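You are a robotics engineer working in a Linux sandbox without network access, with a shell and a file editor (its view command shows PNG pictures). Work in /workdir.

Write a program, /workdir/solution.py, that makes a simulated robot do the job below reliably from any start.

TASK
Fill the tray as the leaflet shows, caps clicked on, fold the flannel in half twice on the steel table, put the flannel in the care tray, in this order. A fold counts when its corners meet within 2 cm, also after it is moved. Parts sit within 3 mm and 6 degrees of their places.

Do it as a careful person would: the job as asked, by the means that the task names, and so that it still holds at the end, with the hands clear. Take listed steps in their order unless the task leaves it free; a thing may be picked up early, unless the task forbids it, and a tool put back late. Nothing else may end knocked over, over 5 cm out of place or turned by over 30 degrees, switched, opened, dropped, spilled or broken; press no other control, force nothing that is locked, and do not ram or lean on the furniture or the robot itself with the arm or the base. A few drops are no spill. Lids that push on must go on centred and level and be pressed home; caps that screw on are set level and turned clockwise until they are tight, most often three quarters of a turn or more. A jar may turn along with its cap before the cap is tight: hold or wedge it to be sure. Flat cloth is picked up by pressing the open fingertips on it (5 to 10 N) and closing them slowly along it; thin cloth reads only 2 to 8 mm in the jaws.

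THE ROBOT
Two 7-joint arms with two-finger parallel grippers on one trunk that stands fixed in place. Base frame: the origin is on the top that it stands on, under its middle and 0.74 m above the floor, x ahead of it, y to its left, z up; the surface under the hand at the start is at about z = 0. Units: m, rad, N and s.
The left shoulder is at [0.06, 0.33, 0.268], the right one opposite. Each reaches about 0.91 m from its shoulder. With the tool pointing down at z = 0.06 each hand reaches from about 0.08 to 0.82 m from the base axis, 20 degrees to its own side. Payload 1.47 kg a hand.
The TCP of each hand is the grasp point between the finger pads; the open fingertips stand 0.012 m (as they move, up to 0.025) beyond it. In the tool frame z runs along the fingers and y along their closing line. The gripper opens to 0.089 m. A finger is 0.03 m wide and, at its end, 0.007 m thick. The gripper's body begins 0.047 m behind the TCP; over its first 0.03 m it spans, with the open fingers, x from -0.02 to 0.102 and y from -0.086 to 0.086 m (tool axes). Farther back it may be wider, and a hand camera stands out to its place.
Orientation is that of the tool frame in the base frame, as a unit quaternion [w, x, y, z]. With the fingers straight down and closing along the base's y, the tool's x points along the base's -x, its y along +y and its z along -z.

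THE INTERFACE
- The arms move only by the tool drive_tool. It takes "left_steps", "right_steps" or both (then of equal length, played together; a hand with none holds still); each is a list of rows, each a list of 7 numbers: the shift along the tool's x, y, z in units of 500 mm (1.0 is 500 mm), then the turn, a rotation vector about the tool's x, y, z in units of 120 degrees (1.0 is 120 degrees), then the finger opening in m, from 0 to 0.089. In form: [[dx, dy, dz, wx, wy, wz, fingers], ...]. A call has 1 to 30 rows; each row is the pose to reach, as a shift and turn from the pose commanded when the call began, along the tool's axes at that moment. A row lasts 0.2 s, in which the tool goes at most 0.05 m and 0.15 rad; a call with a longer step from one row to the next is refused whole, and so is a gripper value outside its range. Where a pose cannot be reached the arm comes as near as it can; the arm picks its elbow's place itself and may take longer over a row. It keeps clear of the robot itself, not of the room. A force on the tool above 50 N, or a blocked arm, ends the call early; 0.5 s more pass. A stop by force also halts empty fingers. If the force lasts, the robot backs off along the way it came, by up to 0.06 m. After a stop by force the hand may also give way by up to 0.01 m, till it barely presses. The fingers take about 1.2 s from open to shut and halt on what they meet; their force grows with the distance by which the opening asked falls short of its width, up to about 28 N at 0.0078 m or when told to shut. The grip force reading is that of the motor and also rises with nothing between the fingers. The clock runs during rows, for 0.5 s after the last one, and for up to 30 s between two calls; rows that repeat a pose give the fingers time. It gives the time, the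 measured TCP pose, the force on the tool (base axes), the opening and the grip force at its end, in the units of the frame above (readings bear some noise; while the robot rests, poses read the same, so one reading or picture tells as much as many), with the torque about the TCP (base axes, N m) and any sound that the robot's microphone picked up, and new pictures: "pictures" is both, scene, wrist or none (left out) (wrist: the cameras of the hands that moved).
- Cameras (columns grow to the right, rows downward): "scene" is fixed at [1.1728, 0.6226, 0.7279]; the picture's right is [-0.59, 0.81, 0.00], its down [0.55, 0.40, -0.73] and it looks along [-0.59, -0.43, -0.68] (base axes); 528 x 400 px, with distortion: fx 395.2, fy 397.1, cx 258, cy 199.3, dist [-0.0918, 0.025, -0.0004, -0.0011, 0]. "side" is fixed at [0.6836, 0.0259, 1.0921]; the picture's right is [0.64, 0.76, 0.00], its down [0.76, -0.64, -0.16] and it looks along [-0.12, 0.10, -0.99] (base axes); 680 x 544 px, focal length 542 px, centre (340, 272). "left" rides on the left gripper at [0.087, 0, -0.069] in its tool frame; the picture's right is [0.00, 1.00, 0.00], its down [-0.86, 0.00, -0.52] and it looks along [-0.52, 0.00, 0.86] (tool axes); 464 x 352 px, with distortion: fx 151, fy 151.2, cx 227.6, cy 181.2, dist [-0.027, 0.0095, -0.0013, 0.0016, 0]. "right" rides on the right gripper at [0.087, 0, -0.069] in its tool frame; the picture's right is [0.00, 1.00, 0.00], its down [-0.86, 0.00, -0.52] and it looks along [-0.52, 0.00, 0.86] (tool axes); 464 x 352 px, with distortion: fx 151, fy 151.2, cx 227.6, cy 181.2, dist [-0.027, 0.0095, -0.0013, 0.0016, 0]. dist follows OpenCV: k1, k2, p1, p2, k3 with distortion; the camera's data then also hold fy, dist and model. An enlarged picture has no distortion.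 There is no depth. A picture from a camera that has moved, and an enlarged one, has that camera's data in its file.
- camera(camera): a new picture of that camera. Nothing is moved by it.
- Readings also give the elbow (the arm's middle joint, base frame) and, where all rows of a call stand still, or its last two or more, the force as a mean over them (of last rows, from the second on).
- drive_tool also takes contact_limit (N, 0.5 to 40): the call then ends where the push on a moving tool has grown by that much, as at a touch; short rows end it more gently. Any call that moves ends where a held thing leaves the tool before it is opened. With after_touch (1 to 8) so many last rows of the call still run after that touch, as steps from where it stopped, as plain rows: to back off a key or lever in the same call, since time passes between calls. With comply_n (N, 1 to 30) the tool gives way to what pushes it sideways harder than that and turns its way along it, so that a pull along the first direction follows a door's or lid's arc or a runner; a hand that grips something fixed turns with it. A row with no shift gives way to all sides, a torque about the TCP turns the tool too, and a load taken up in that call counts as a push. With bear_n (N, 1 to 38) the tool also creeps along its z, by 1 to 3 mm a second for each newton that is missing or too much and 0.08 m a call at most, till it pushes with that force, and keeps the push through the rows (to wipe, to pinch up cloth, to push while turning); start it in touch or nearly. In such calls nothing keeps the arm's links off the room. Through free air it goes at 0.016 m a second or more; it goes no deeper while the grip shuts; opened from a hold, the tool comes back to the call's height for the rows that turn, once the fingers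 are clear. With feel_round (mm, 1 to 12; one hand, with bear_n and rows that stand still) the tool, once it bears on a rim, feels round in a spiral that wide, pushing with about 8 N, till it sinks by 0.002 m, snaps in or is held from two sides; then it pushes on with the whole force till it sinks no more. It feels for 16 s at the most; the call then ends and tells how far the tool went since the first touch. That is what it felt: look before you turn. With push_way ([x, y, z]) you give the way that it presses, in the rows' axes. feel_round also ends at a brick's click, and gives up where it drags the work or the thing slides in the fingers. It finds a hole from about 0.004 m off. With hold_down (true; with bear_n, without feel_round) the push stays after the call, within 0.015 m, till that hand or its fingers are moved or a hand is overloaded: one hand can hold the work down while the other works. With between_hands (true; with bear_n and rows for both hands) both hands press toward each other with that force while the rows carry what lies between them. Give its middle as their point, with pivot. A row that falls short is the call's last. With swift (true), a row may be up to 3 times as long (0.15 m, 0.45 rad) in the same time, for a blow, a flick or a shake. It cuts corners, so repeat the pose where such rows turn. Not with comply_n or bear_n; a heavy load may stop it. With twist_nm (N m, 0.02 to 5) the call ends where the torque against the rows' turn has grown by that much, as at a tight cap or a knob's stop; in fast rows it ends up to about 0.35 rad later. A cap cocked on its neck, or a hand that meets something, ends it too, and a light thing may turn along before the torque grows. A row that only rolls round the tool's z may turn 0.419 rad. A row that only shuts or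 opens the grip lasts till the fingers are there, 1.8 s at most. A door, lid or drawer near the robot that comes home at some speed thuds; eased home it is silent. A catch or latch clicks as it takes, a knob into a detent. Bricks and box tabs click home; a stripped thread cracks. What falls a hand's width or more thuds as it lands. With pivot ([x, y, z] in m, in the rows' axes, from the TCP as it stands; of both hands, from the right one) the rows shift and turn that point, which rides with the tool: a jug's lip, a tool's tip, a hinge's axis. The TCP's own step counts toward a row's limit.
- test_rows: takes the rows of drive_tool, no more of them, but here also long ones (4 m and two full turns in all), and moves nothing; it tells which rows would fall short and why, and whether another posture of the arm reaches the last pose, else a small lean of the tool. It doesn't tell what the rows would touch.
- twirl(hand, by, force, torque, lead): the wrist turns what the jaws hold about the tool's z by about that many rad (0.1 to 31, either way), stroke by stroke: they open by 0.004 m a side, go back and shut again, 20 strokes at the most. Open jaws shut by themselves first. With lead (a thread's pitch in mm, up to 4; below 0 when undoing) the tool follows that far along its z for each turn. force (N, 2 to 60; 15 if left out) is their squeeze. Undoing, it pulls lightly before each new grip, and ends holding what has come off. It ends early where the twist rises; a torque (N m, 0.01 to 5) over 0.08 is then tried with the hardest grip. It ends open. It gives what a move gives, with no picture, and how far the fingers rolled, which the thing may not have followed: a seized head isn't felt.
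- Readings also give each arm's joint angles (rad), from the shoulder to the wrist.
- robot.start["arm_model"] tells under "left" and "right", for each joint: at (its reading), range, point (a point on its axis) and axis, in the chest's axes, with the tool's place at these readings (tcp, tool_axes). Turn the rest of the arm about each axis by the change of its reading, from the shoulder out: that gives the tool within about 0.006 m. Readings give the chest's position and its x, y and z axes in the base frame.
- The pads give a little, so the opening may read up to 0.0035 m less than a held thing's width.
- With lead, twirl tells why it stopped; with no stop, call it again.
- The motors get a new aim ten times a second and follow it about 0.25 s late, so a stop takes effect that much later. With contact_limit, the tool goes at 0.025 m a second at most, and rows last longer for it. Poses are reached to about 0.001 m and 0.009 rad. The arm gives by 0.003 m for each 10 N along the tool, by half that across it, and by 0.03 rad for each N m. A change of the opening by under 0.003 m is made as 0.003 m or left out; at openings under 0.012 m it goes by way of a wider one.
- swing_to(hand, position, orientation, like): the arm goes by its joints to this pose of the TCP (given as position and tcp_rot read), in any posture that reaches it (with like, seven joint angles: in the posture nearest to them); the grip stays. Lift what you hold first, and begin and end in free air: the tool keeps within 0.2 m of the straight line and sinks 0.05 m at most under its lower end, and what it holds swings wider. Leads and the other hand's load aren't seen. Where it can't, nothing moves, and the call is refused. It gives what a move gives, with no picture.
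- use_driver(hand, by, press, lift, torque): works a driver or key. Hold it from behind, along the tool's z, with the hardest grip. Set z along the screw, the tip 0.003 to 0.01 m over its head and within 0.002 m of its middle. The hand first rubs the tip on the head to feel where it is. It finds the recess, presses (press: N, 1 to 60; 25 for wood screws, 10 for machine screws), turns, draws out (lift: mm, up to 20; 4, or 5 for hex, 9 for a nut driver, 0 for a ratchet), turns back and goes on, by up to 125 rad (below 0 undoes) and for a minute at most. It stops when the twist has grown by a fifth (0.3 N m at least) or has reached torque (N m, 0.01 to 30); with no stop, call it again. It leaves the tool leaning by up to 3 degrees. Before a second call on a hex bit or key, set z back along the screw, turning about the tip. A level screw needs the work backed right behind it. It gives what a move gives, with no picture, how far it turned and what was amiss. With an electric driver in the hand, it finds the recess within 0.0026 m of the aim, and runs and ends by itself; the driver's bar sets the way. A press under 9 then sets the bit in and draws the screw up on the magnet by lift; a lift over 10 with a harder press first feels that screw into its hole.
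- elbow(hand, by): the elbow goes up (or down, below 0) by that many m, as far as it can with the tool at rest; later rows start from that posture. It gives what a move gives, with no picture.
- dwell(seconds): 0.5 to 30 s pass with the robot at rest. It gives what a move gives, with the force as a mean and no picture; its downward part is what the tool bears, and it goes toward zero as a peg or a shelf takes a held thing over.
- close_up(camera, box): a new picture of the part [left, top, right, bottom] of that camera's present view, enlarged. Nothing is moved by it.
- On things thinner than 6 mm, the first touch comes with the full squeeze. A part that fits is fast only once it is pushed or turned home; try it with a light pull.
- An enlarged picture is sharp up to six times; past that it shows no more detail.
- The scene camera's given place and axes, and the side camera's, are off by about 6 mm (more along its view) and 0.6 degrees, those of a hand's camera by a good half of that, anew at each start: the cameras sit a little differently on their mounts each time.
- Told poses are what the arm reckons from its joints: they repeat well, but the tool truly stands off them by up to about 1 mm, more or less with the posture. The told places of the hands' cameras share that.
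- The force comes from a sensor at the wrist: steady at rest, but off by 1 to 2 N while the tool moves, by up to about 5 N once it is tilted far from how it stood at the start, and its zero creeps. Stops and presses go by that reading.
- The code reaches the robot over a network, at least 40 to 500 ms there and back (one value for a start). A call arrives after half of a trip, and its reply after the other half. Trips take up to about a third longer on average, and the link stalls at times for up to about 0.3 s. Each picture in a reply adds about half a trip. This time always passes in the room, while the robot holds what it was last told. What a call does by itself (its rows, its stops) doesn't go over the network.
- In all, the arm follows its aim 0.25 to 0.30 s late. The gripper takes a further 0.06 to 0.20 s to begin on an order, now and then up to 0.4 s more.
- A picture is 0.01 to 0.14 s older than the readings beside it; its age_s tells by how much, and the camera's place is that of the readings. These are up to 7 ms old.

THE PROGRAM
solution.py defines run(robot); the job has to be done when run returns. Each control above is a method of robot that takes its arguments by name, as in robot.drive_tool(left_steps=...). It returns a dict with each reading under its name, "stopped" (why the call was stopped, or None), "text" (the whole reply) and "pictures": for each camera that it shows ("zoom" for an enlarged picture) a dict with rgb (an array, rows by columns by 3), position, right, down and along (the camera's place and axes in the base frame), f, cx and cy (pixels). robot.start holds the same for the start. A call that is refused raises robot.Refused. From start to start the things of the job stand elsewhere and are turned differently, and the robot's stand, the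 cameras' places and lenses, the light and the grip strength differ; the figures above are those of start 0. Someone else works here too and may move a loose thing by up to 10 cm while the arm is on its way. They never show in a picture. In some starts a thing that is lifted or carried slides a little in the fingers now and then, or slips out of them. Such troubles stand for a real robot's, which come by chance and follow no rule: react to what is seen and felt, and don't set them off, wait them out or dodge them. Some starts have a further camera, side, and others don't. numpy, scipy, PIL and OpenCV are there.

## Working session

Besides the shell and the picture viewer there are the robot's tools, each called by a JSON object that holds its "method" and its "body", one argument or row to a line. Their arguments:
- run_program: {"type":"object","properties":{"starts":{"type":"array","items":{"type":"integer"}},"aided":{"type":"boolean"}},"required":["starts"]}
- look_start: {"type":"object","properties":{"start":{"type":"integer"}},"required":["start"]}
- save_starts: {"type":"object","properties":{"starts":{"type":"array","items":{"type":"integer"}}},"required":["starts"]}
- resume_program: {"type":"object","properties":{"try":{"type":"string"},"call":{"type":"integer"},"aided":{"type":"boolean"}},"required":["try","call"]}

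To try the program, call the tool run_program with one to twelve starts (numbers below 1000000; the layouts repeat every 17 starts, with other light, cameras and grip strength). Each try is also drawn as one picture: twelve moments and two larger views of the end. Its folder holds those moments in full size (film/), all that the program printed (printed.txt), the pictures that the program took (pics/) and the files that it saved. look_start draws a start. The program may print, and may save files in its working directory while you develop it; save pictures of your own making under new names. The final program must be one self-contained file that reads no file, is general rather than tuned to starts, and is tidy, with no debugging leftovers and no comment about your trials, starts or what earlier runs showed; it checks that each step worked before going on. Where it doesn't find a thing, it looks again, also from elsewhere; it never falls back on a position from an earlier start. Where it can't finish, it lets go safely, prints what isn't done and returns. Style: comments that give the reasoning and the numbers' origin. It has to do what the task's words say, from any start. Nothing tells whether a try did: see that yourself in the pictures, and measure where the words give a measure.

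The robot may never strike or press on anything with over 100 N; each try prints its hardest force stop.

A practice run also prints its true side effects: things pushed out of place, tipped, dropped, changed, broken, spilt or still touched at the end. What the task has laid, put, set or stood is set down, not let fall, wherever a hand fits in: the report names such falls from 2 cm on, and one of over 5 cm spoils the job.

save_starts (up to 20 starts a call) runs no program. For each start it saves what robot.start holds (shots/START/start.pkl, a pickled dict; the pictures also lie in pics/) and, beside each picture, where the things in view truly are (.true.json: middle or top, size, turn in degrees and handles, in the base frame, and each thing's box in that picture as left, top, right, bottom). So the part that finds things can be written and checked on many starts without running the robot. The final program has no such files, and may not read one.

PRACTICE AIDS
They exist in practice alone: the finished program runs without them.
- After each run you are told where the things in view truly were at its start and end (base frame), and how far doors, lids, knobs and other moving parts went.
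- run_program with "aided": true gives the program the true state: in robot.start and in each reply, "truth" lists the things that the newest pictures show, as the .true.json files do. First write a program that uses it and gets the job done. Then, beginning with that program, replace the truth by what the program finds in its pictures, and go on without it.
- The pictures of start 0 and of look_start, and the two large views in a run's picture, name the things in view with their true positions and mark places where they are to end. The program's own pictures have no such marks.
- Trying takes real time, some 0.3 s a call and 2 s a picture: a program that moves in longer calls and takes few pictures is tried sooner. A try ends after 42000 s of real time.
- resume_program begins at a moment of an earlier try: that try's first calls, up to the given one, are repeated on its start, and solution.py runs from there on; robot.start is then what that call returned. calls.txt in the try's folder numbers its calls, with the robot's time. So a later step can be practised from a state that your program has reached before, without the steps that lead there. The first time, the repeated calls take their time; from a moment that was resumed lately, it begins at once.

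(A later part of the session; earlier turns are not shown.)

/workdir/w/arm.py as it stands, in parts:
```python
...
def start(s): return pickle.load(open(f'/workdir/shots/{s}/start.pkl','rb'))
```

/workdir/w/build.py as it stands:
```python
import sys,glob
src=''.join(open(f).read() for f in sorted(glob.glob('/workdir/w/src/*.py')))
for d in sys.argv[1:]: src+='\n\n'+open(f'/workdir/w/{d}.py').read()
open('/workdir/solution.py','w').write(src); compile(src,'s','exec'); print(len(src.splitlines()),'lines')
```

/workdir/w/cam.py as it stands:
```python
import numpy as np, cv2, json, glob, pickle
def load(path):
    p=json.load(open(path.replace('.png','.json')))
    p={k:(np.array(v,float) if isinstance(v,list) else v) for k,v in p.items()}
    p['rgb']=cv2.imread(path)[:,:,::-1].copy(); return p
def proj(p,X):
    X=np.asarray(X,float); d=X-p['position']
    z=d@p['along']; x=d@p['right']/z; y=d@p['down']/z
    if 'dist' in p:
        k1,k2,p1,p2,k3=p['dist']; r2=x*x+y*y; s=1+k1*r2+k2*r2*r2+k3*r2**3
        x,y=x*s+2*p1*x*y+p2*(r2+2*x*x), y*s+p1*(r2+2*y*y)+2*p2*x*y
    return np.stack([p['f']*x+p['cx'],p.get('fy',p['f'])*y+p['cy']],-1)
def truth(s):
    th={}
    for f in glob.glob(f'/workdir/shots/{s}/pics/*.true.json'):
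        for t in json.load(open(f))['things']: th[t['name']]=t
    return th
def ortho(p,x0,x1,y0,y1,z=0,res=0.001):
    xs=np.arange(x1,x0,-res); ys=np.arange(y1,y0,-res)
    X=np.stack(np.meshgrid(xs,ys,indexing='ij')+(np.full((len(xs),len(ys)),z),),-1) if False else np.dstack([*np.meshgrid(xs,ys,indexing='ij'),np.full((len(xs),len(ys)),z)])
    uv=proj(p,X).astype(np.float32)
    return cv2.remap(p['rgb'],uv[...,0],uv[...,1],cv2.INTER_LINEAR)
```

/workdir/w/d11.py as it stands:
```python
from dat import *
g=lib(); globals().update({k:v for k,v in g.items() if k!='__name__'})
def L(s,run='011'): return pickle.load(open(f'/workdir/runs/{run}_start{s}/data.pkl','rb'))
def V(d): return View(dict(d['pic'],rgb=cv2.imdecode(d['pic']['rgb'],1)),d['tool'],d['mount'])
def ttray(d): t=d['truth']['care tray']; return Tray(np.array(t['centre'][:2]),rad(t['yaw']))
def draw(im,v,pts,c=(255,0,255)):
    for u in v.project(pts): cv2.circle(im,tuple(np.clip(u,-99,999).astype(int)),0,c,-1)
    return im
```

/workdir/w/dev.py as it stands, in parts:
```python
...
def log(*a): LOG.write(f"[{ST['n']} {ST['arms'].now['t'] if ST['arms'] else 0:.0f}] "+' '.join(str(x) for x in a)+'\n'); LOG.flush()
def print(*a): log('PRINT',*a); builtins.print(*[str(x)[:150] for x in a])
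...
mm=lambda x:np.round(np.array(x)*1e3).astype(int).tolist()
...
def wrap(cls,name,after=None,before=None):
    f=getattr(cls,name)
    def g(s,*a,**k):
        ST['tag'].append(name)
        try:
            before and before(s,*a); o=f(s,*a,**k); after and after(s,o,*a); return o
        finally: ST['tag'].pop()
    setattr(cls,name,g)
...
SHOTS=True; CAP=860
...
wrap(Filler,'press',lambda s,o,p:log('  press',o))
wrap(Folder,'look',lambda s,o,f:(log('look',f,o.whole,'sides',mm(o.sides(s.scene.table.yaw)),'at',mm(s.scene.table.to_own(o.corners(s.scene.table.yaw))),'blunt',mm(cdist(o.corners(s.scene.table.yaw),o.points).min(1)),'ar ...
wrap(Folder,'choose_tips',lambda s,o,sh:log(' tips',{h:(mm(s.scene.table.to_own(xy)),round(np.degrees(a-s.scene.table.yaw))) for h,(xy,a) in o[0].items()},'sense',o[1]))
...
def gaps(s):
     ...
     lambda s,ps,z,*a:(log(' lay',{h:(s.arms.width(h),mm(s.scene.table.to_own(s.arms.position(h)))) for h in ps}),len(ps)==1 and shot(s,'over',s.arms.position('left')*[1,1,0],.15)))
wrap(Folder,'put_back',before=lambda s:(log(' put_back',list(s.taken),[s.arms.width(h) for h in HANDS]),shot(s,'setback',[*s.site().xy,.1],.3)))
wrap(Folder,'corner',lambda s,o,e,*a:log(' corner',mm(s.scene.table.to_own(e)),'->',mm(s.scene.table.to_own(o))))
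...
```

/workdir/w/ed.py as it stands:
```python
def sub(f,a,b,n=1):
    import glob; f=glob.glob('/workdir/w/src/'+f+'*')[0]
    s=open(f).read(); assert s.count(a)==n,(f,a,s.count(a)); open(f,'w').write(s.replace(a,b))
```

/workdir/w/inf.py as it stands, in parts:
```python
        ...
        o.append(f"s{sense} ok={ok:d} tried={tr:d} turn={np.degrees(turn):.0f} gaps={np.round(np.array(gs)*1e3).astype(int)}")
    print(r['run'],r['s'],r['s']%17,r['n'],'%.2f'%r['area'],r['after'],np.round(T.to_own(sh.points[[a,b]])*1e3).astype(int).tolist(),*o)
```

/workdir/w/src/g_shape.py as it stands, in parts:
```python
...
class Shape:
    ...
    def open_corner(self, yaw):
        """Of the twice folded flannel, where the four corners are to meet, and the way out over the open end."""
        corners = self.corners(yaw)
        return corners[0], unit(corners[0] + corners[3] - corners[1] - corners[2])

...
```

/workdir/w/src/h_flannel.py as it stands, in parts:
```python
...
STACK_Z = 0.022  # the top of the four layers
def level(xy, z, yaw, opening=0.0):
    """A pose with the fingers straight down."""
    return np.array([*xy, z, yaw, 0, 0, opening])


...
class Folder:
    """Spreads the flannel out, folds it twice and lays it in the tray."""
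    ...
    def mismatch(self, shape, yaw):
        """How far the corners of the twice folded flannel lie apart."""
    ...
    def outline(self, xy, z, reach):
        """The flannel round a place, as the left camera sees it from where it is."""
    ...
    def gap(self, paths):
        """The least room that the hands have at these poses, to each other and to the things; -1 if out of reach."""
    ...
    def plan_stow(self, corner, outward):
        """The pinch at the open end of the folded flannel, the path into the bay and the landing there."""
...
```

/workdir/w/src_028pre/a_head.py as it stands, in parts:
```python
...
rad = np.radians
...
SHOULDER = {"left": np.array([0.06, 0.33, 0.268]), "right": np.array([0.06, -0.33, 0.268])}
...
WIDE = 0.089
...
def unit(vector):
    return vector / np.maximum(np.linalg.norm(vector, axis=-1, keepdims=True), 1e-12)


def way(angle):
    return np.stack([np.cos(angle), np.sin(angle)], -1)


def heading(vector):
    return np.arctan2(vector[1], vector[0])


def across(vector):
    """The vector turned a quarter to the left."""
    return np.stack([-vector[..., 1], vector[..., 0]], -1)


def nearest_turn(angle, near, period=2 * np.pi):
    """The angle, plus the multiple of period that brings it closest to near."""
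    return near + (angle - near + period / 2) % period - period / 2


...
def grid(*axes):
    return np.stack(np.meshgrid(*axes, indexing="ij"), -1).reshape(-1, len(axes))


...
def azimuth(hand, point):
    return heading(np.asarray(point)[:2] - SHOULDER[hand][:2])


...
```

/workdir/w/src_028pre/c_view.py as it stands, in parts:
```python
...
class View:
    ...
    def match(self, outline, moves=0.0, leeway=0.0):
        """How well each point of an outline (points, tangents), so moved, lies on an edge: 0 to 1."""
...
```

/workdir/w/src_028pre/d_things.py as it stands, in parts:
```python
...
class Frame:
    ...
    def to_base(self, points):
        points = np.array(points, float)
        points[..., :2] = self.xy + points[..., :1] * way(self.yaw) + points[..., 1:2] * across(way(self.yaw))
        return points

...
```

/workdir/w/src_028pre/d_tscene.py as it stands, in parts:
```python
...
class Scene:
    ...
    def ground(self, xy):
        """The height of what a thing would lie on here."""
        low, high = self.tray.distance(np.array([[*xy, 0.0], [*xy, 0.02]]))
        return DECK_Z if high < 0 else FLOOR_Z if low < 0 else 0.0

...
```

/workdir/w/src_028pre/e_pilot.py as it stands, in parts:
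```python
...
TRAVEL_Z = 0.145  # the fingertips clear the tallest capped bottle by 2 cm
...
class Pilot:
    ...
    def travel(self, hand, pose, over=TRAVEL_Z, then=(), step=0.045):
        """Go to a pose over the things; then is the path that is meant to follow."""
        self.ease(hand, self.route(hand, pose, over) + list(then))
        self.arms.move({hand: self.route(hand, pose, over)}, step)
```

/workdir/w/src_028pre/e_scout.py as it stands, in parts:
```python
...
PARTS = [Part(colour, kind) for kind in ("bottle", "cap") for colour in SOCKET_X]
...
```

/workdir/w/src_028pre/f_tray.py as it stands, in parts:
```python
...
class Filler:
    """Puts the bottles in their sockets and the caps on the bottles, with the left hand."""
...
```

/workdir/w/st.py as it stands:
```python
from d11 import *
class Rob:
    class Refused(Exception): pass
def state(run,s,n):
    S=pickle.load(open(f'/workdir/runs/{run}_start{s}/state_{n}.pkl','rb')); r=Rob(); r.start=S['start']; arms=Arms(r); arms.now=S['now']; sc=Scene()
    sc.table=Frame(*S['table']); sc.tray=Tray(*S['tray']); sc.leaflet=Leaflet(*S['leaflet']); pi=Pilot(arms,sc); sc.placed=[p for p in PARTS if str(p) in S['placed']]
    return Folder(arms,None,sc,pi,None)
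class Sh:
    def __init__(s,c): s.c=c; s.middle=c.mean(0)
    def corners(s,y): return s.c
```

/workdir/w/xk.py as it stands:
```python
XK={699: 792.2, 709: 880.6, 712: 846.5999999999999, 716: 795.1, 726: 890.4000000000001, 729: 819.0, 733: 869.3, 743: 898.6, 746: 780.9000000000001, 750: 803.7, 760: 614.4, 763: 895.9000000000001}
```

```bash
cd /workdir/w; sed -i "s/r\['s'\]%17/int(r['s'])%17/" inf.py; python3 inf.py
```

```text
022 794 12 165 0.55 0.51 [[243, 225], [97, -7]] s1 ok=0 tried=0 turn=122 gaps=[] s-1 ok=1 tried=0 turn=-58 gaps=[-1000    24]
022 794 12 239 0.60 0.59 [[380, 226], [106, 186]] s1 ok=0 tried=0 turn=-188 gaps=[] s-1 ok=1 tried=0 turn=-8 gaps=[24]
022 794 12 260 0.59 None [[396, 250], [115, 208]] s1 ok=0 tried=0 turn=-188 gaps=[] s-1 ok=1 tried=1 turn=-8 gaps=[24]
022 797 15 165 0.43 0.94 [[216, 249], [15, 87]] s1 ok=0 tried=0 turn=-219 gaps=[] s-1 ok=1 tried=0 turn=-39 gaps=[1]
022 797 15 187 0.94 0.99 [[42, 20], [322, 36]] s1 ok=1 tried=1 turn=-3 gaps=[24] s-1 ok=0 tried=0 turn=-183 gaps=[]
022 811 12 223 0.40 0.68 [[381, 74], [244, 268]] s1 ok=1 tried=0 turn=-125 gaps=[24] s-1 ok=0 tried=0 turn=55 gaps=[]
022 811 12 243 0.68 0.61 [[134, 344], [116, 50]] s1 ok=0 tried=0 turn=93 gaps=[] s-1 ok=1 tried=0 turn=-87 gaps=[24]
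022 814 15 65 0.92 0.99 [[313, 340], [23, 305]] s1 ok=0 tried=0 turn=-187 gaps=[] s-1 ok=1 tried=0 turn=-7 gaps=[4]
022 814 15 163 0.53 0.99 [[207, 17], [291, 291]] s1 ok=1 tried=0 turn=-73 gaps=[24] s-1 ok=0 tried=0 turn=107 gaps=[]
022 818 2 165 0.91 0.99 [[312, 52], [251, 331]] s1 ok=1 tried=0 turn=-102 gaps=[24] s-1 ok=0 tried=0 turn=78 gaps=[]
022 828 12 163 0.65 0.67 [[437, 182], [156, 276]] s1 ok=0 tried=0 turn=-162 gaps=[] s-1 ok=1 tried=0 turn=18 gaps=[4]
022 828 12 182 0.67 0.37 [[165, 286], [65, 82]] s1 ok=0 tried=0 turn=116 gaps=[] s-1 ok=1 tried=0 turn=-64 gaps=[24]
022 828 12 205 0.37 0.7 [[117, 64], [377, 41]] s1 ok=1 tried=1 turn=5 gaps=[24] s-1 ok=0 tried=0 turn=-175 gaps=[]
022 831 15 166 0.48 0.55 [[343, 211], [73, 193]] s1 ok=0 tried=0 turn=-184 gaps=[] s-1 ok=1 tried=0 turn=-4 gaps=[4]
022 831 15 222 0.60 0.81 [[290, 244], [4, 188]] s1 ok=0 tried=0 turn=-191 gaps=[] s-1 ok=1 tried=0 turn=-11 gaps=[5]
022 831 15 244 0.81 0.94 [[56, 24], [315, 66]] s1 ok=1 tried=1 turn=-9 gaps=[24] s-1 ok=0 tried=0 turn=-189 gaps=[]
022 831 15 264 0.94 0.99 [[312, 337], [16, 309]] s1 ok=0 tried=0 turn=-185 gaps=[] s-1 ok=1 tried=0 turn=-5 gaps=[5]
023 851 1 413 0.64 None [[355, 30], [308, 314]] s1 ok=1 tried=0 turn=-99 gaps=[24] s-1 ok=0 tried=0 turn=81 gaps=[]
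023 857 7 272 0.79 0.99 [[380, 54], [368, 345]] s1 ok=1 tried=0 turn=-92 gaps=[24] s-1 ok=0 tried=0 turn=88 gaps=[]
023 862 12 428 0.76 None [[365, 41], [377, 306]] s1 ok=1 tried=0 turn=-87 gaps=[24] s-1 ok=0 tried=0 turn=93 gaps=[]
023 865 15 309 0.92 0.8 [[381, 343], [103, 337]] s1 ok=0 tried=0 turn=-181 gaps=[] s-1 ok=0 tried=0 turn=-1 gaps=[]
023 865 15 331 0.80 0.98 [[47, 309], [48, 37]] s1 ok=0 tried=0 turn=90 gaps=[] s-1 ok=1 tried=0 turn=-90 gaps=[-1000 -1000     7]
027 699 2 183 0.60 0.62 [[370, 148], [101, 272]] s1 ok=0 tried=0 turn=-155 gaps=[] s-1 ok=0 tried=0 turn=25 gaps=[-5]
027 699 2 205 0.62 0.62 [[370, 145], [101, 267]] s1 ok=0 tried=0 turn=-156 gaps=[] s-1 ok=0 tried=0 turn=24 gaps=[-5]
027 699 2 226 0.62 0.65 [[376, 129], [114, 272]] s1 ok=0 tried=0 turn=-151 gaps=[] s-1 ok=0 tried=0 turn=29 gaps=[]
027 699 2 251 0.65 0.83 [[316, 57], [234, 320]] s1 ok=1 tried=0 turn=-107 gaps=[24] s-1 ok=0 tried=0 turn=73 gaps=[]
027 699 2 271 0.83 0.84 [[27, 45], [317, 55]] s1 ok=1 tried=1 turn=-2 gaps=[24] s-1 ok=0 tried=0 turn=-182 gaps=[]
027 699 2 294 0.84 None [[75, 329], [8, 44]] s1 ok=0 tried=0 turn=103 gaps=[] s-1 ok=0 tried=0 turn=-77 gaps=[   -5 -1000 -1000 -1000 -1000    -5]
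027 712 15 298 0.69 None [[396, 180], [121, 287]] s1 ok=0 tried=0 turn=-159 gaps=[] s-1 ok=0 tried=0 turn=21 gaps=[]
027 726 12 202 0.73 0.98 [[426, 186], [156, 294]] s1 ok=0 tried=0 turn=-158 gaps=[] s-1 ok=1 tried=0 turn=22 gaps=[13]
027 729 15 252 0.79 0.99 [[59, 108], [354, 139]] s1 ok=1 tried=0 turn=-6 gaps=[5] s-1 ok=0 tried=0 turn=-186 gaps=[]
027 746 15 82 0.93 0.99 [[45, 349], [62, 55]] s1 ok=0 tried=0 turn=87 gaps=[] s-1 ok=0 tried=0 turn=-93 gaps=[-1000 -1000 -1000 -1000 -1000 -1000]
027 760 12 85 0.90 0.99 [[115, 82], [404, 88]] s1 ok=1 tried=0 turn=-1 gaps=[24] s-1 ok=0 tried=0 turn=-181 gaps=[]
```

```bash
cd /workdir/w; grep -h "RES \['stow'\]" ../runs/027*/log.txt ../runs/024*/log.txt | cut -c1-110; cat dryx.py
```

```text
[146 277]  RES ['stow'] STACK [[-1, 5, 10], [13, -11, 3], [11, -10, 14]] max 22 base [428, 174, 7]
[165 380]  RES ['stow'] STACK [[-4, 6, 2], [-10, 13, 6], [-11, 15, 18]] max 19 base [532, 258, 7]
[166 338]  RES ['stow'] STACK [[-2, 9, 3], [2, 8, 11], [-6, 7, 19]] max 9 base [441, 248, 7]
[146 341]  RES ['stow'] STACK [[1, 6, 4], [1, 18, 7], [-4, 21, 16]] max 21 base [411, 193, 7]
[165 334]  RES ['stow'] STACK [[-2, 16, 5], [6, 8, 6], [8, -4, 21]] max 22 base [542, 261, 7]
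[277 568]  RES ['stow'] STACK [[-3, 8, 4], [4, 3, 12], [-3, 12, 21]] max 13 base [538, 254, 7]
[167 333]  RES ['stow'] STACK [[0, 9, 4], [-1, 6, 10], [-11, 6, 22]] max 13 base [439, 247, 7]
[146 315]  RES ['stow'] STACK [[0, 4, 6], [9, -9, 6], [0, -4, 22]] max 16 base [416, 182, 7]
[166 338]  RES ['stow'] STACK [[2, 13, 0], [-1, 18, 5], [-14, 24, 18]] max 28 base [541, 265, 7]
[183 427]  RES ['stow'] STACK [[2, 1, 7], [19, -4, 0], [6, 0, 20]] max 19 base [471, 233, 7]
[146 284]  RES ['stow'] STACK [[2, -1, 5], [0, 7, 9], [-7, 15, 17]] max 18 base [410, 183, 7]
[186 400]  RES ['stow'] STACK [[4, 6, 7], [11, -13, 3], [6, -8, 16]] max 20 base [548, 246, 7]
[187 408]  RES ['stow'] STACK [[-5, 6, 4], [-8, 8, 10], [-20, 12, 23]] max 23 base [438, 252, 7]
[153 296]  RES ['stow'] STACK [[1, -7, 6], [2, -2, 11], [-9, 4, 21]] max 15 base [412, 179, 7]
[153 340]  RES ['stow'] STACK [[4, -4, 4], [-1, -4, 11], [-14, 6, 16]] max 20 base [541, 247, 7]
[154 292]  RES ['stow'] STACK [[-1, 2, 5], [-6, 3, 12], [-26, 10, 22]] max 28 base [440, 238, 7]
[153 348]  RES ['stow'] STACK [[0, -9, 5], [3, 0, 10], [-6, -1, 19]] max 10 base [420, 176, 7]
[154 305]  RES ['stow'] STACK [[-9, 3, 6], [-5, -2, 10], [-28, 13, 23]] max 31 base [438, 241, 7]
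[153 276]  RES ['stow'] STACK [[-2, 6, 4], [-4, 11, 10], [-10, 13, 22]] max 16 base [534, 255, 7]
[151 322]  RES ['stow'] STACK [[-3, 13, 4], [2, 10, 9], [-18, 14, 22]] max 23 base [445, 253, 7]
[153 286]  RES ['stow'] STACK [[-2, 9, 4], [10, 5, 6], [2, 6, 16]] max 12 base [421, 186, 7]
[154 305]  RES ['stow'] STACK [[-3, 15, 1], [2, 14, 7], [-14, 18, 20]] max 23 base [448, 257, 7]
import sys,os,json,pickle; sys.path.insert(0,'/workdir/w'); os.makedirs('/tmp/dry',exist_ok=True); os.chdir('/tmp/dry')
import dat,numpy as np
g={'__name__':'__main__'}; exec(compile(open('/workdir/solution.py').read(),'sol','exec'),g); dat.lib=lambda *a:g
import fake
from cam import truth
k=int(sys.argv[1]); r=fake.Fake(k,0,0); r.start['truth']=list(truth(k).values()); g['SHOTS']=False; fake.CLOTH.append(1); fake.cloth(r,0)
g['run'](r); print(r.now['t'])
```

```bash
cd /workdir/w; python3 - <<'E'
s=open('dev.py').read()
a="""'mis',f==2 and mm(o.mismatch(s.yaw if s.scene.ground(o.middle) else s.scene.table.yaw,STACK_Z+s.scene.ground(o.middle))),"""
assert a in s
s=s.replace(a,'').replace("wrap(Folder,'put_back'","wrap(Folder,'mismatch',lambda s,o,*a:log(' MIS',mm(o),gaps(s)))\nwrap(Folder,'put_back'")
open('dev.py','w').write(s)
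E
cat > x9.py <<'E'
CAP=340; SHOTS=False
def xkey(robot): f=robot.start['pictures']['scene']['f']+1e3*robot.start['left_position'][0]; return list(XK).index(min(XK,key=lambda s:abs(XK[s]-f)))
def setup(robot):
    i=xkey(robot); off=np.array([(7,-7),(-7,7),(9,0),(0,9),(0,-9),(-8,0),(5,5),(0,-6),(6,0),(-5,-5),(9,-9),(0,6)][i%12])/1e3; log('VAR',i,off)
    Filler.fill=lambda s:None; X=dict(first=True); _ps=Folder.plan_stow; _arc=Folder.arc; _mis=Folder.mismatch
    def ps(f,*a):
        f.scene.placed=list(PARTS)
        try: return _ps(f,*a)
        finally: f.scene.placed=[]
    def arc(f,p,l,z,*a):
        if X['first'] and z>.02: ah=-l.inward; l.spot=l.spot+off[0]*ah+off[1]*across(ah)
        return _arc(f,p,l,z,*a)
    def mis(f,sh,yaw):
        m=_mis(f,sh,yaw); c,o=sh.open_corner(yaw); g=f.scene.ground(sh.middle); ST['tag'].append('extra')
        for turn,out,z in((45,.05,.155),(15,0,.155),(75,0,.155)):
            pose=level(c+out*way(heading(o)+rad(turn)),z,nearest_turn(heading(o)+rad(turn),azimuth('left',c)),WIDE)
            if f.gap({'left':[pose]})>0 and (turn==45 or not g): f.pilot.travel('left',pose); f.outline(c,g+.007,.075)
        ST['tag'].pop()
        if g: X['first']=False
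        return 0 if X['first'] else m
    Folder.plan_stow=ps; Folder.arc=arc; Folder.mismatch=mis
E
python3 build.py dev xk x9; for s in 699 709; do (timeout 300 python3 dryx.py $s | tail -3; tail -12 /tmp/dry/log.txt | cut -c1-200); done
```

```text
2294 lines
stow True 222 [0.16 0.2 ] [ 0.5 -0.  -0.   2.5 -0.2  0.7 -0. ] [ 0.2 -0.7 -0.7  2.3 -0.5  1.5 -0.6]
Done: the tray is filled and the folded flannel lies in it.
232.40000000000018
[98 176]  RES ['second_fold'] STRIP [[-181, -184, 29], [62, -132, 0]] base [137, 32, 3]
[101 180] look 2 True sides [148, 148, 149, 148] at [[-6, 31], [142, 31], [142, 179], [-6, 179]] blunt [2, 2, 2, 2] area 0.24 STRIP [[-181, -184, 29], [62, -132, 0]] base [137, 32, 3]
[103 183]  MIS 5 STRIP [[-181, -184, 29], [62, -132, 0]] base [137, 32, 3]
[107 189] stow
[111 197]  corner [-6, 31] -> [-8, 30]
[116 208]  take ['stow'] {'left': (0.012, [63, 90, 75], 0.0)}
[118 218]  lay {'left': (0.012, [434, 248, 41])}
[121 222]  RES ['stow'] STRIP [[-181, -184, 29], [62, -132, 0]] base [137, 32, 3]
[124 227] look 2 True sides [153, 153, 154, 153] at [[399, 178], [550, 202], [526, 353], [374, 329]] blunt [2, 2, 1, 2] area 0.26 STRIP [[-181, -184, 29], [62, -132, 0]] base [137, 32, 3]
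[126 230]  MIS 6 STRIP [[-181, -184, 29], [62, -132, 0]] base [137, 32, 3]
[128 232] PRINT Done: the tray is filled and the folded flannel lies in it.
[128 232] END
stow True 226 [0.24 0.21] [ 0.7 -0.  -0.5  2.5 -0.2  0.6 -0.5] [ 0.2 -0.7 -0.7  2.3 -0.5  1.5 -0.6]
Done: the tray is filled and the folded flannel lies in it.
237.60000000000014
[96 178]  RES ['second_fold'] STRIP [[-47, -245, 0], [-170, -170, 0]] base [113, 132, 3]
[99 182] look 2 True sides [148, 148, 148, 149] at [[71, 31], [220, 31], [220, 179], [71, 179]] blunt [2, 3, 2, 2] area 0.24 STRIP [[-47, -245, 0], [-170, -170, 0]] base [113, 132, 3]
[101 184]  MIS 5 STRIP [[-47, -245, 0], [-170, -170, 0]] base [113, 132, 3]
[107 192] stow
[111 200]  corner [71, 31] -> [70, 30]
[116 211]  take ['stow'] {'left': (0.012, [141, 90, 75], 0.0)}
[118 221]  lay {'left': (0.012, [566, 302, 41])}
[121 226]  RES ['stow'] STRIP [[-47, -245, 0], [-170, -170, 0]] base [113, 132, 3]
[124 231] look 2 True sides [153, 153, 153, 153] at [[523, 233], [676, 233], [676, 386], [522, 386]] blunt [2, 2, 2, 2] area 0.26 STRIP [[-47, -245, 0], [-170, -170, 0]] base [113, 132, 3]
[126 235]  MIS 6 STRIP [[-47, -245, 0], [-170, -170, 0]] base [113, 132, 3]
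[128 237] PRINT Done: the tray is filled and the folded flannel lies in it.
[128 237] END
```

```bash
cd /workdir/w; cat > fo.py <<'E'
from st import *
import glob,re
for d in sorted(glob.glob('/workdir/runs/025*')+glob.glob('/workdir/runs/023*')+glob.glob('/workdir/runs/019*')):
    if not os.path.exists(d+'/log.txt'): continue
    s=int(d.split('start')[1]); run=d.split('/')[-1][:3]; o=[]
    for l in open(d+'/log.txt'):
        m=re.match(r'\[(\d+) \d+\] look 2 .* at (\[\[.*?\]\])',l)
        if not m: continue
        f=state(run,s,m.group(1)); T=f.scene.table; c=T.to_base(np.array(eval(m.group(2)))/1e3); g=f.scene.ground(c.mean(0))
        if g:
            out=unit(T.to_base([0,0])-T.to_base([1,0])); 
            pl=f.plan_stow(T.to_base([.05,.03]),out)
            if not pl: continue
            y=heading(pl[2].inward); k=np.argmax((c-c.mean(0))@way(y+np.pi*1.25)); corner=c[k]; outward=-way(y)
        else: corner=c[0]; outward=unit(c[0]-c[1])
        o.append(('T' if g else 't')+str([int(1e3*f.gap({'left':[level(corner,.155,nearest_turn(heading(outward)+rad(t),azimuth('left',corner)),WIDE)]})) for t in (45,15,75,-15,105)]))
    print(run,s,s%17,*o[:2])
E
python3 fo.py 2>&1 | sort -k3 -n | tail -40
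```

```text
           ^^
    if not os.path.exists(d+'/log.txt'): continue
  File "/workdir/w/fo.py", line 4, in <module>
NameError: name 'os' is not defined. Did you forget to import 'os'?
Traceback (most recent call last):
```

```bash
cd /workdir/w; sed -i 's/import glob,re/import glob,re,os/' fo.py; python3 fo.py 2>&1 | sort -k3 -n | tail -40
```

```text
023 850 0 t[130, 123, 125, 105, 136] T[38, 38, 44, 38, 51]
025 867 0 t[148, 139, 143, 123, 153] T[49, 38, 50, 38, 38]
019 681 1 t[134, 133, 131, 112, 144] T[122, 113, 136, 114, 141]
023 851 1 t[138, 131, 133, 113, 144] T[116, 106, 135, 106, 139]
025 868 1 t[142, 154, 145, 127, 162] T[135, 118, 149, 118, 153]
019 682 2 t[87, 97, 93, 78, 113] T[120, 135, 105, 139, 106]
025 869 2 t[81, 80, 78, 59, 91] T[114, 129, 100, 139, 101]
019 683 3 t[141, 141, 139, 120, 152] T[38, 38, 38, 38, 38]
025 870 3 t[143, 143, 141, 122, 154] T[50, 38, 48, 38, 38]
019 684 4
023 854 4 t[-1000, -1000, -1000, -1000, -1000] T[39, 38, 42, 38, 39]
019 685 5 t[129, 124, 125, 105, 136] T[124, 140, 108, 139, 108]
025 872 5 t[122, 121, 119, 100, 132] T[112, 127, 98, 138, 99]
023 856 6 t[146, 139, 158, 151, 148] T[38, 38, 40, 38, 38]
025 873 6 t[151, 152, 152, 133, 159] T[38, 38, 50, 38, 38]
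019 687 7
023 857 7 t[138, 126, 131, 111, 141] T[38, 38, 43, 38, 51]
019 688 8 t[133, 134, 131, 112, 145] T[38, 38, 42, 38, 38]
025 875 8 t[152, 150, 149, 130, 162] T[46, 38, 50, 38, 38]
023 859 9 t[120, 101, 110, 90, 117] T[38, 38, 39, 38, 38]
019 690 10 t[118, 111, 113, 94, 124] T[38, 38, 44, 38, 38]
023 860 10 t[98, 93, 94, 75, 105] T[38, 38, 38, 38, 38]
025 877 10 t[129, 110, 119, 99, 126] T[39, 38, 50, 38, 38]
019 691 11
023 861 11 t[127, 128, 125, 106, 139] T[38, 38, 41, 38, 38]
025 878 11 t[148, 145, 144, 125, 157] T[42, 38, 50, 38, 38]
023 862 12 t[125, 122, 122, 102, 134] T[38, 38, 39, 38, 39]
019 693 13 t[-1000, -1000, -1000, -1000, -1000] T[127, 115, 141, 115, 145]
025 880 13 t[-1000, -1000, -1000, -1000, -1000] T[135, 117, 148, 116, 151]
019 694 14
023 864 14 t[162, 160, 170, 151, 168] T[38, 38, 40, 38, 49]
023 865 15 t[96, 108, 98, 81, 115]
025 882 15 t[81, 89, 81, 63, 97] T[38, 38, 50, 38, 38]
019 696 16 t[124, 127, 123, 104, 137] T[38, 38, 50, 38, 38]
023 866 16
025 883 16 t[138, 126, 131, 111, 140] T[41, 38, 50, 38, 38]
```

```bash
cd /workdir/w; grep -n "def reachable" -A16 src/*.py | cut -d- -f3- ; grep -n "WRIST_TURN" src/*.py; grep -n "def station" -A22 src/e_scout.py; grep -h "look 2" ../runs/025_start880/log.txt ../runs/023_start854/log.txt | cut -c1-150; python3 -c "
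from st import *
import glob,re
for run,s in(('025',880),('023',854)):
    l=[l for l in open(f'/workdir/runs/{run}_start{s}/log.txt') if 'look 2' in l][0]; m=re.match(r'\[(\d+) \d+\] look 2 .* at (\[\[.*?\]\])',l)
    f=state(run,s,m.group(1)); T=f.scene.table; c=T.to_base(np.array(eval(m.group(2)))/1e3); print(c[0],np.linalg.norm(c[0]-SHOULDER['left'][:2]),np.degrees(azimuth('left',c[0])),np.degrees(T.yaw))
"
```

```text
src/d_things.py:190:def reachable(hand, position, axes, bend=0.35):
    """Whether the arm has this pose with its elbow well bent, and its wrist by this much at least."""
    # The wrist bends 0.247 behind the TCP and 0.076 aside; the links to it are 0.298 and 0.351 long.
    wrist = position - 0.247 * axes[:, 2] - SHOULDER[hand]
    wrist -= 0.076 * unit(wrist - (wrist @ axes[:, 2]) * axes[:, 2])
    length = np.linalg.norm(wrist)
    if not 0.135 < length < 0.625:
        return False
    # The forearm's axis lies 0.22 rad steeper than its link.
    slope = np.arcsin(wrist[2] / length) - np.arccos((length ** 2 + 0.351 ** 2 - 0.298 ** 2) / (0.702 * length)) - 0.22
    forearm = np.append(np.cos(slope) * unit(wrist[:2]), np.sin(slope))
    return forearm @ axes[:, 2] < np.cos(bend)

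src/f_tray.py:4:WRIST_TURN = rad(160)  # the last joint turns 175 degrees each way
src/f_tray.py:27:def stances_round(point, in_tool, pitch, turns=span(WRIST_TURN, rad(5))):
src/f_tray.py:96:            if abs(yaw - toward) > WRIST_TURN or not all(reachable("left", stance.position + z * UP, axes) for z in (0, 0.12)):
src/h_flannel.py:182:                if abs(pose[3] - azimuth(hand, pose)) > WRIST_TURN or not reachable(hand, pose[:3], axes, 0.35 if pose[5] == 0 else 0.15):
25:    def station(self, xy, z, pitch=rad(18), opening=KEEP):
26-        """A pose at a height with the camera over a place, or as near as the arm gets."""
27-        yaw, shoulder = azimuth("left", xy), SHOULDER["left"][:2]
28-        for distance in np.arange(max(np.linalg.norm(xy - shoulder), 0.35), 0.33, -0.02):
29-            axes = tool_axes(yaw, pitch)
30-            position = at_height(shoulder + distance * way(yaw) - (axes @ CAMERA_AT)[:2], z)
31-            if reachable("left", position, axes):
32-                break
33-        return np.array([*position, yaw, pitch, 0, opening])
34-
35-    def survey(self, stations):
36-        views = []
37-        for turn, distance in stations:
38-            self.pilot.travel("left", self.station(SHOULDER["left"][:2] + distance * way(rad(turn)), SURVEY_Z, opening=WIDE))
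39-            whole = self.eyes.whole()
40-            views += [whole, *(self.eyes.enlarged(np.tile(whole.size, 2) * tile) for tile in TILES)]
41-        return views
42-
43-    def take_stock(self):
44-        """Find everything for the first time."""
45-        scene, views = self.scene, []
46-        for stations in STATIONS:
47-            views += self.survey(stations)
[269 511] look 2 True sides [148, 148, 147, 150] at [[10, 22], [156, 49], [129, 194], [-16, 170]] blunt [3, 2, 2, 1] area 0.25 mis 15 STACK [[-3, 6, 5
[288 552] look 2 True sides [153, 150, 145, 148] at [[431, 163], [585, 165], [580, 314], [435, 310]] blunt [2, 1, 3, 1] area 0.25 mis 18 STACK [[-7, 1
[281 483] look 2 True sides [144, 157, 153, 149] at [[71, 15], [215, 13], [212, 171], [59, 164]] blunt [2, 4, 4, 2] area 0.25 mis 12 STACK [[-10, -2, 
[300 526] look 2 True sides [148, 150, 147, 159] at [[464, 237], [612, 224], [624, 374], [479, 395]] blunt [6, 2, 1, 3] area 0.25 mis 15 STACK [[-10, 
[ 0.33 -0.32] 0.7030859773551763 -67.21030585427108 45.0
[ 0.38 -0.28] 0.6870233268064124 -62.69447878067709 44.5
```

```bash
cd /workdir/w; python3 - <<'E'
from ed import sub
sub('h_','''        for turn in (45, 15, 75, -15, 105):
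            pose = level(corner, TRAVEL_Z + 0.01, nearest_turn(heading(outward) + rad(turn), azimuth("left", corner)), WIDE)
''','''        for z, turn in grid([0.155, 0.12, 0.09], rad([45, 15, 75])):
            pose = level(corner, z, nearest_turn(heading(outward) + turn, azimuth("left", corner)), WIDE)
''')
E
sed -i 's/level(corner,.155,nearest_turn(heading(outward)+rad(t),/level(corner,t,nearest_turn(heading(outward)+rad(45),/; s/(45,15,75,-15,105)/(.155,.12,.09)/' fo.py; python3 fo.py 2>&1 | sort -k3 -n | grep -e -1000; python3 build.py dev xk x9; timeout 300 python3 dryx.py 726 | tail -2
```

```text
023 854 4 t[-1000, 155, 162] T[39, 15, 4]
019 693 13 t[-1000, 111, 111] T[127, 116, 116]
025 880 13 t[-1000, -1000, -1000] T[135, 122, 122]
2294 lines
Done: the tray is filled and the folded flannel lies in it.
237.40000000000015
```

```bash
cd /workdir/w; python3 - <<'E'
from ed import sub
sub('h_','[0.155, 0.12, 0.09]','[0.155, 0.12]')
E
python3 build.py dev xk x9
```

```text
2294 lines
```

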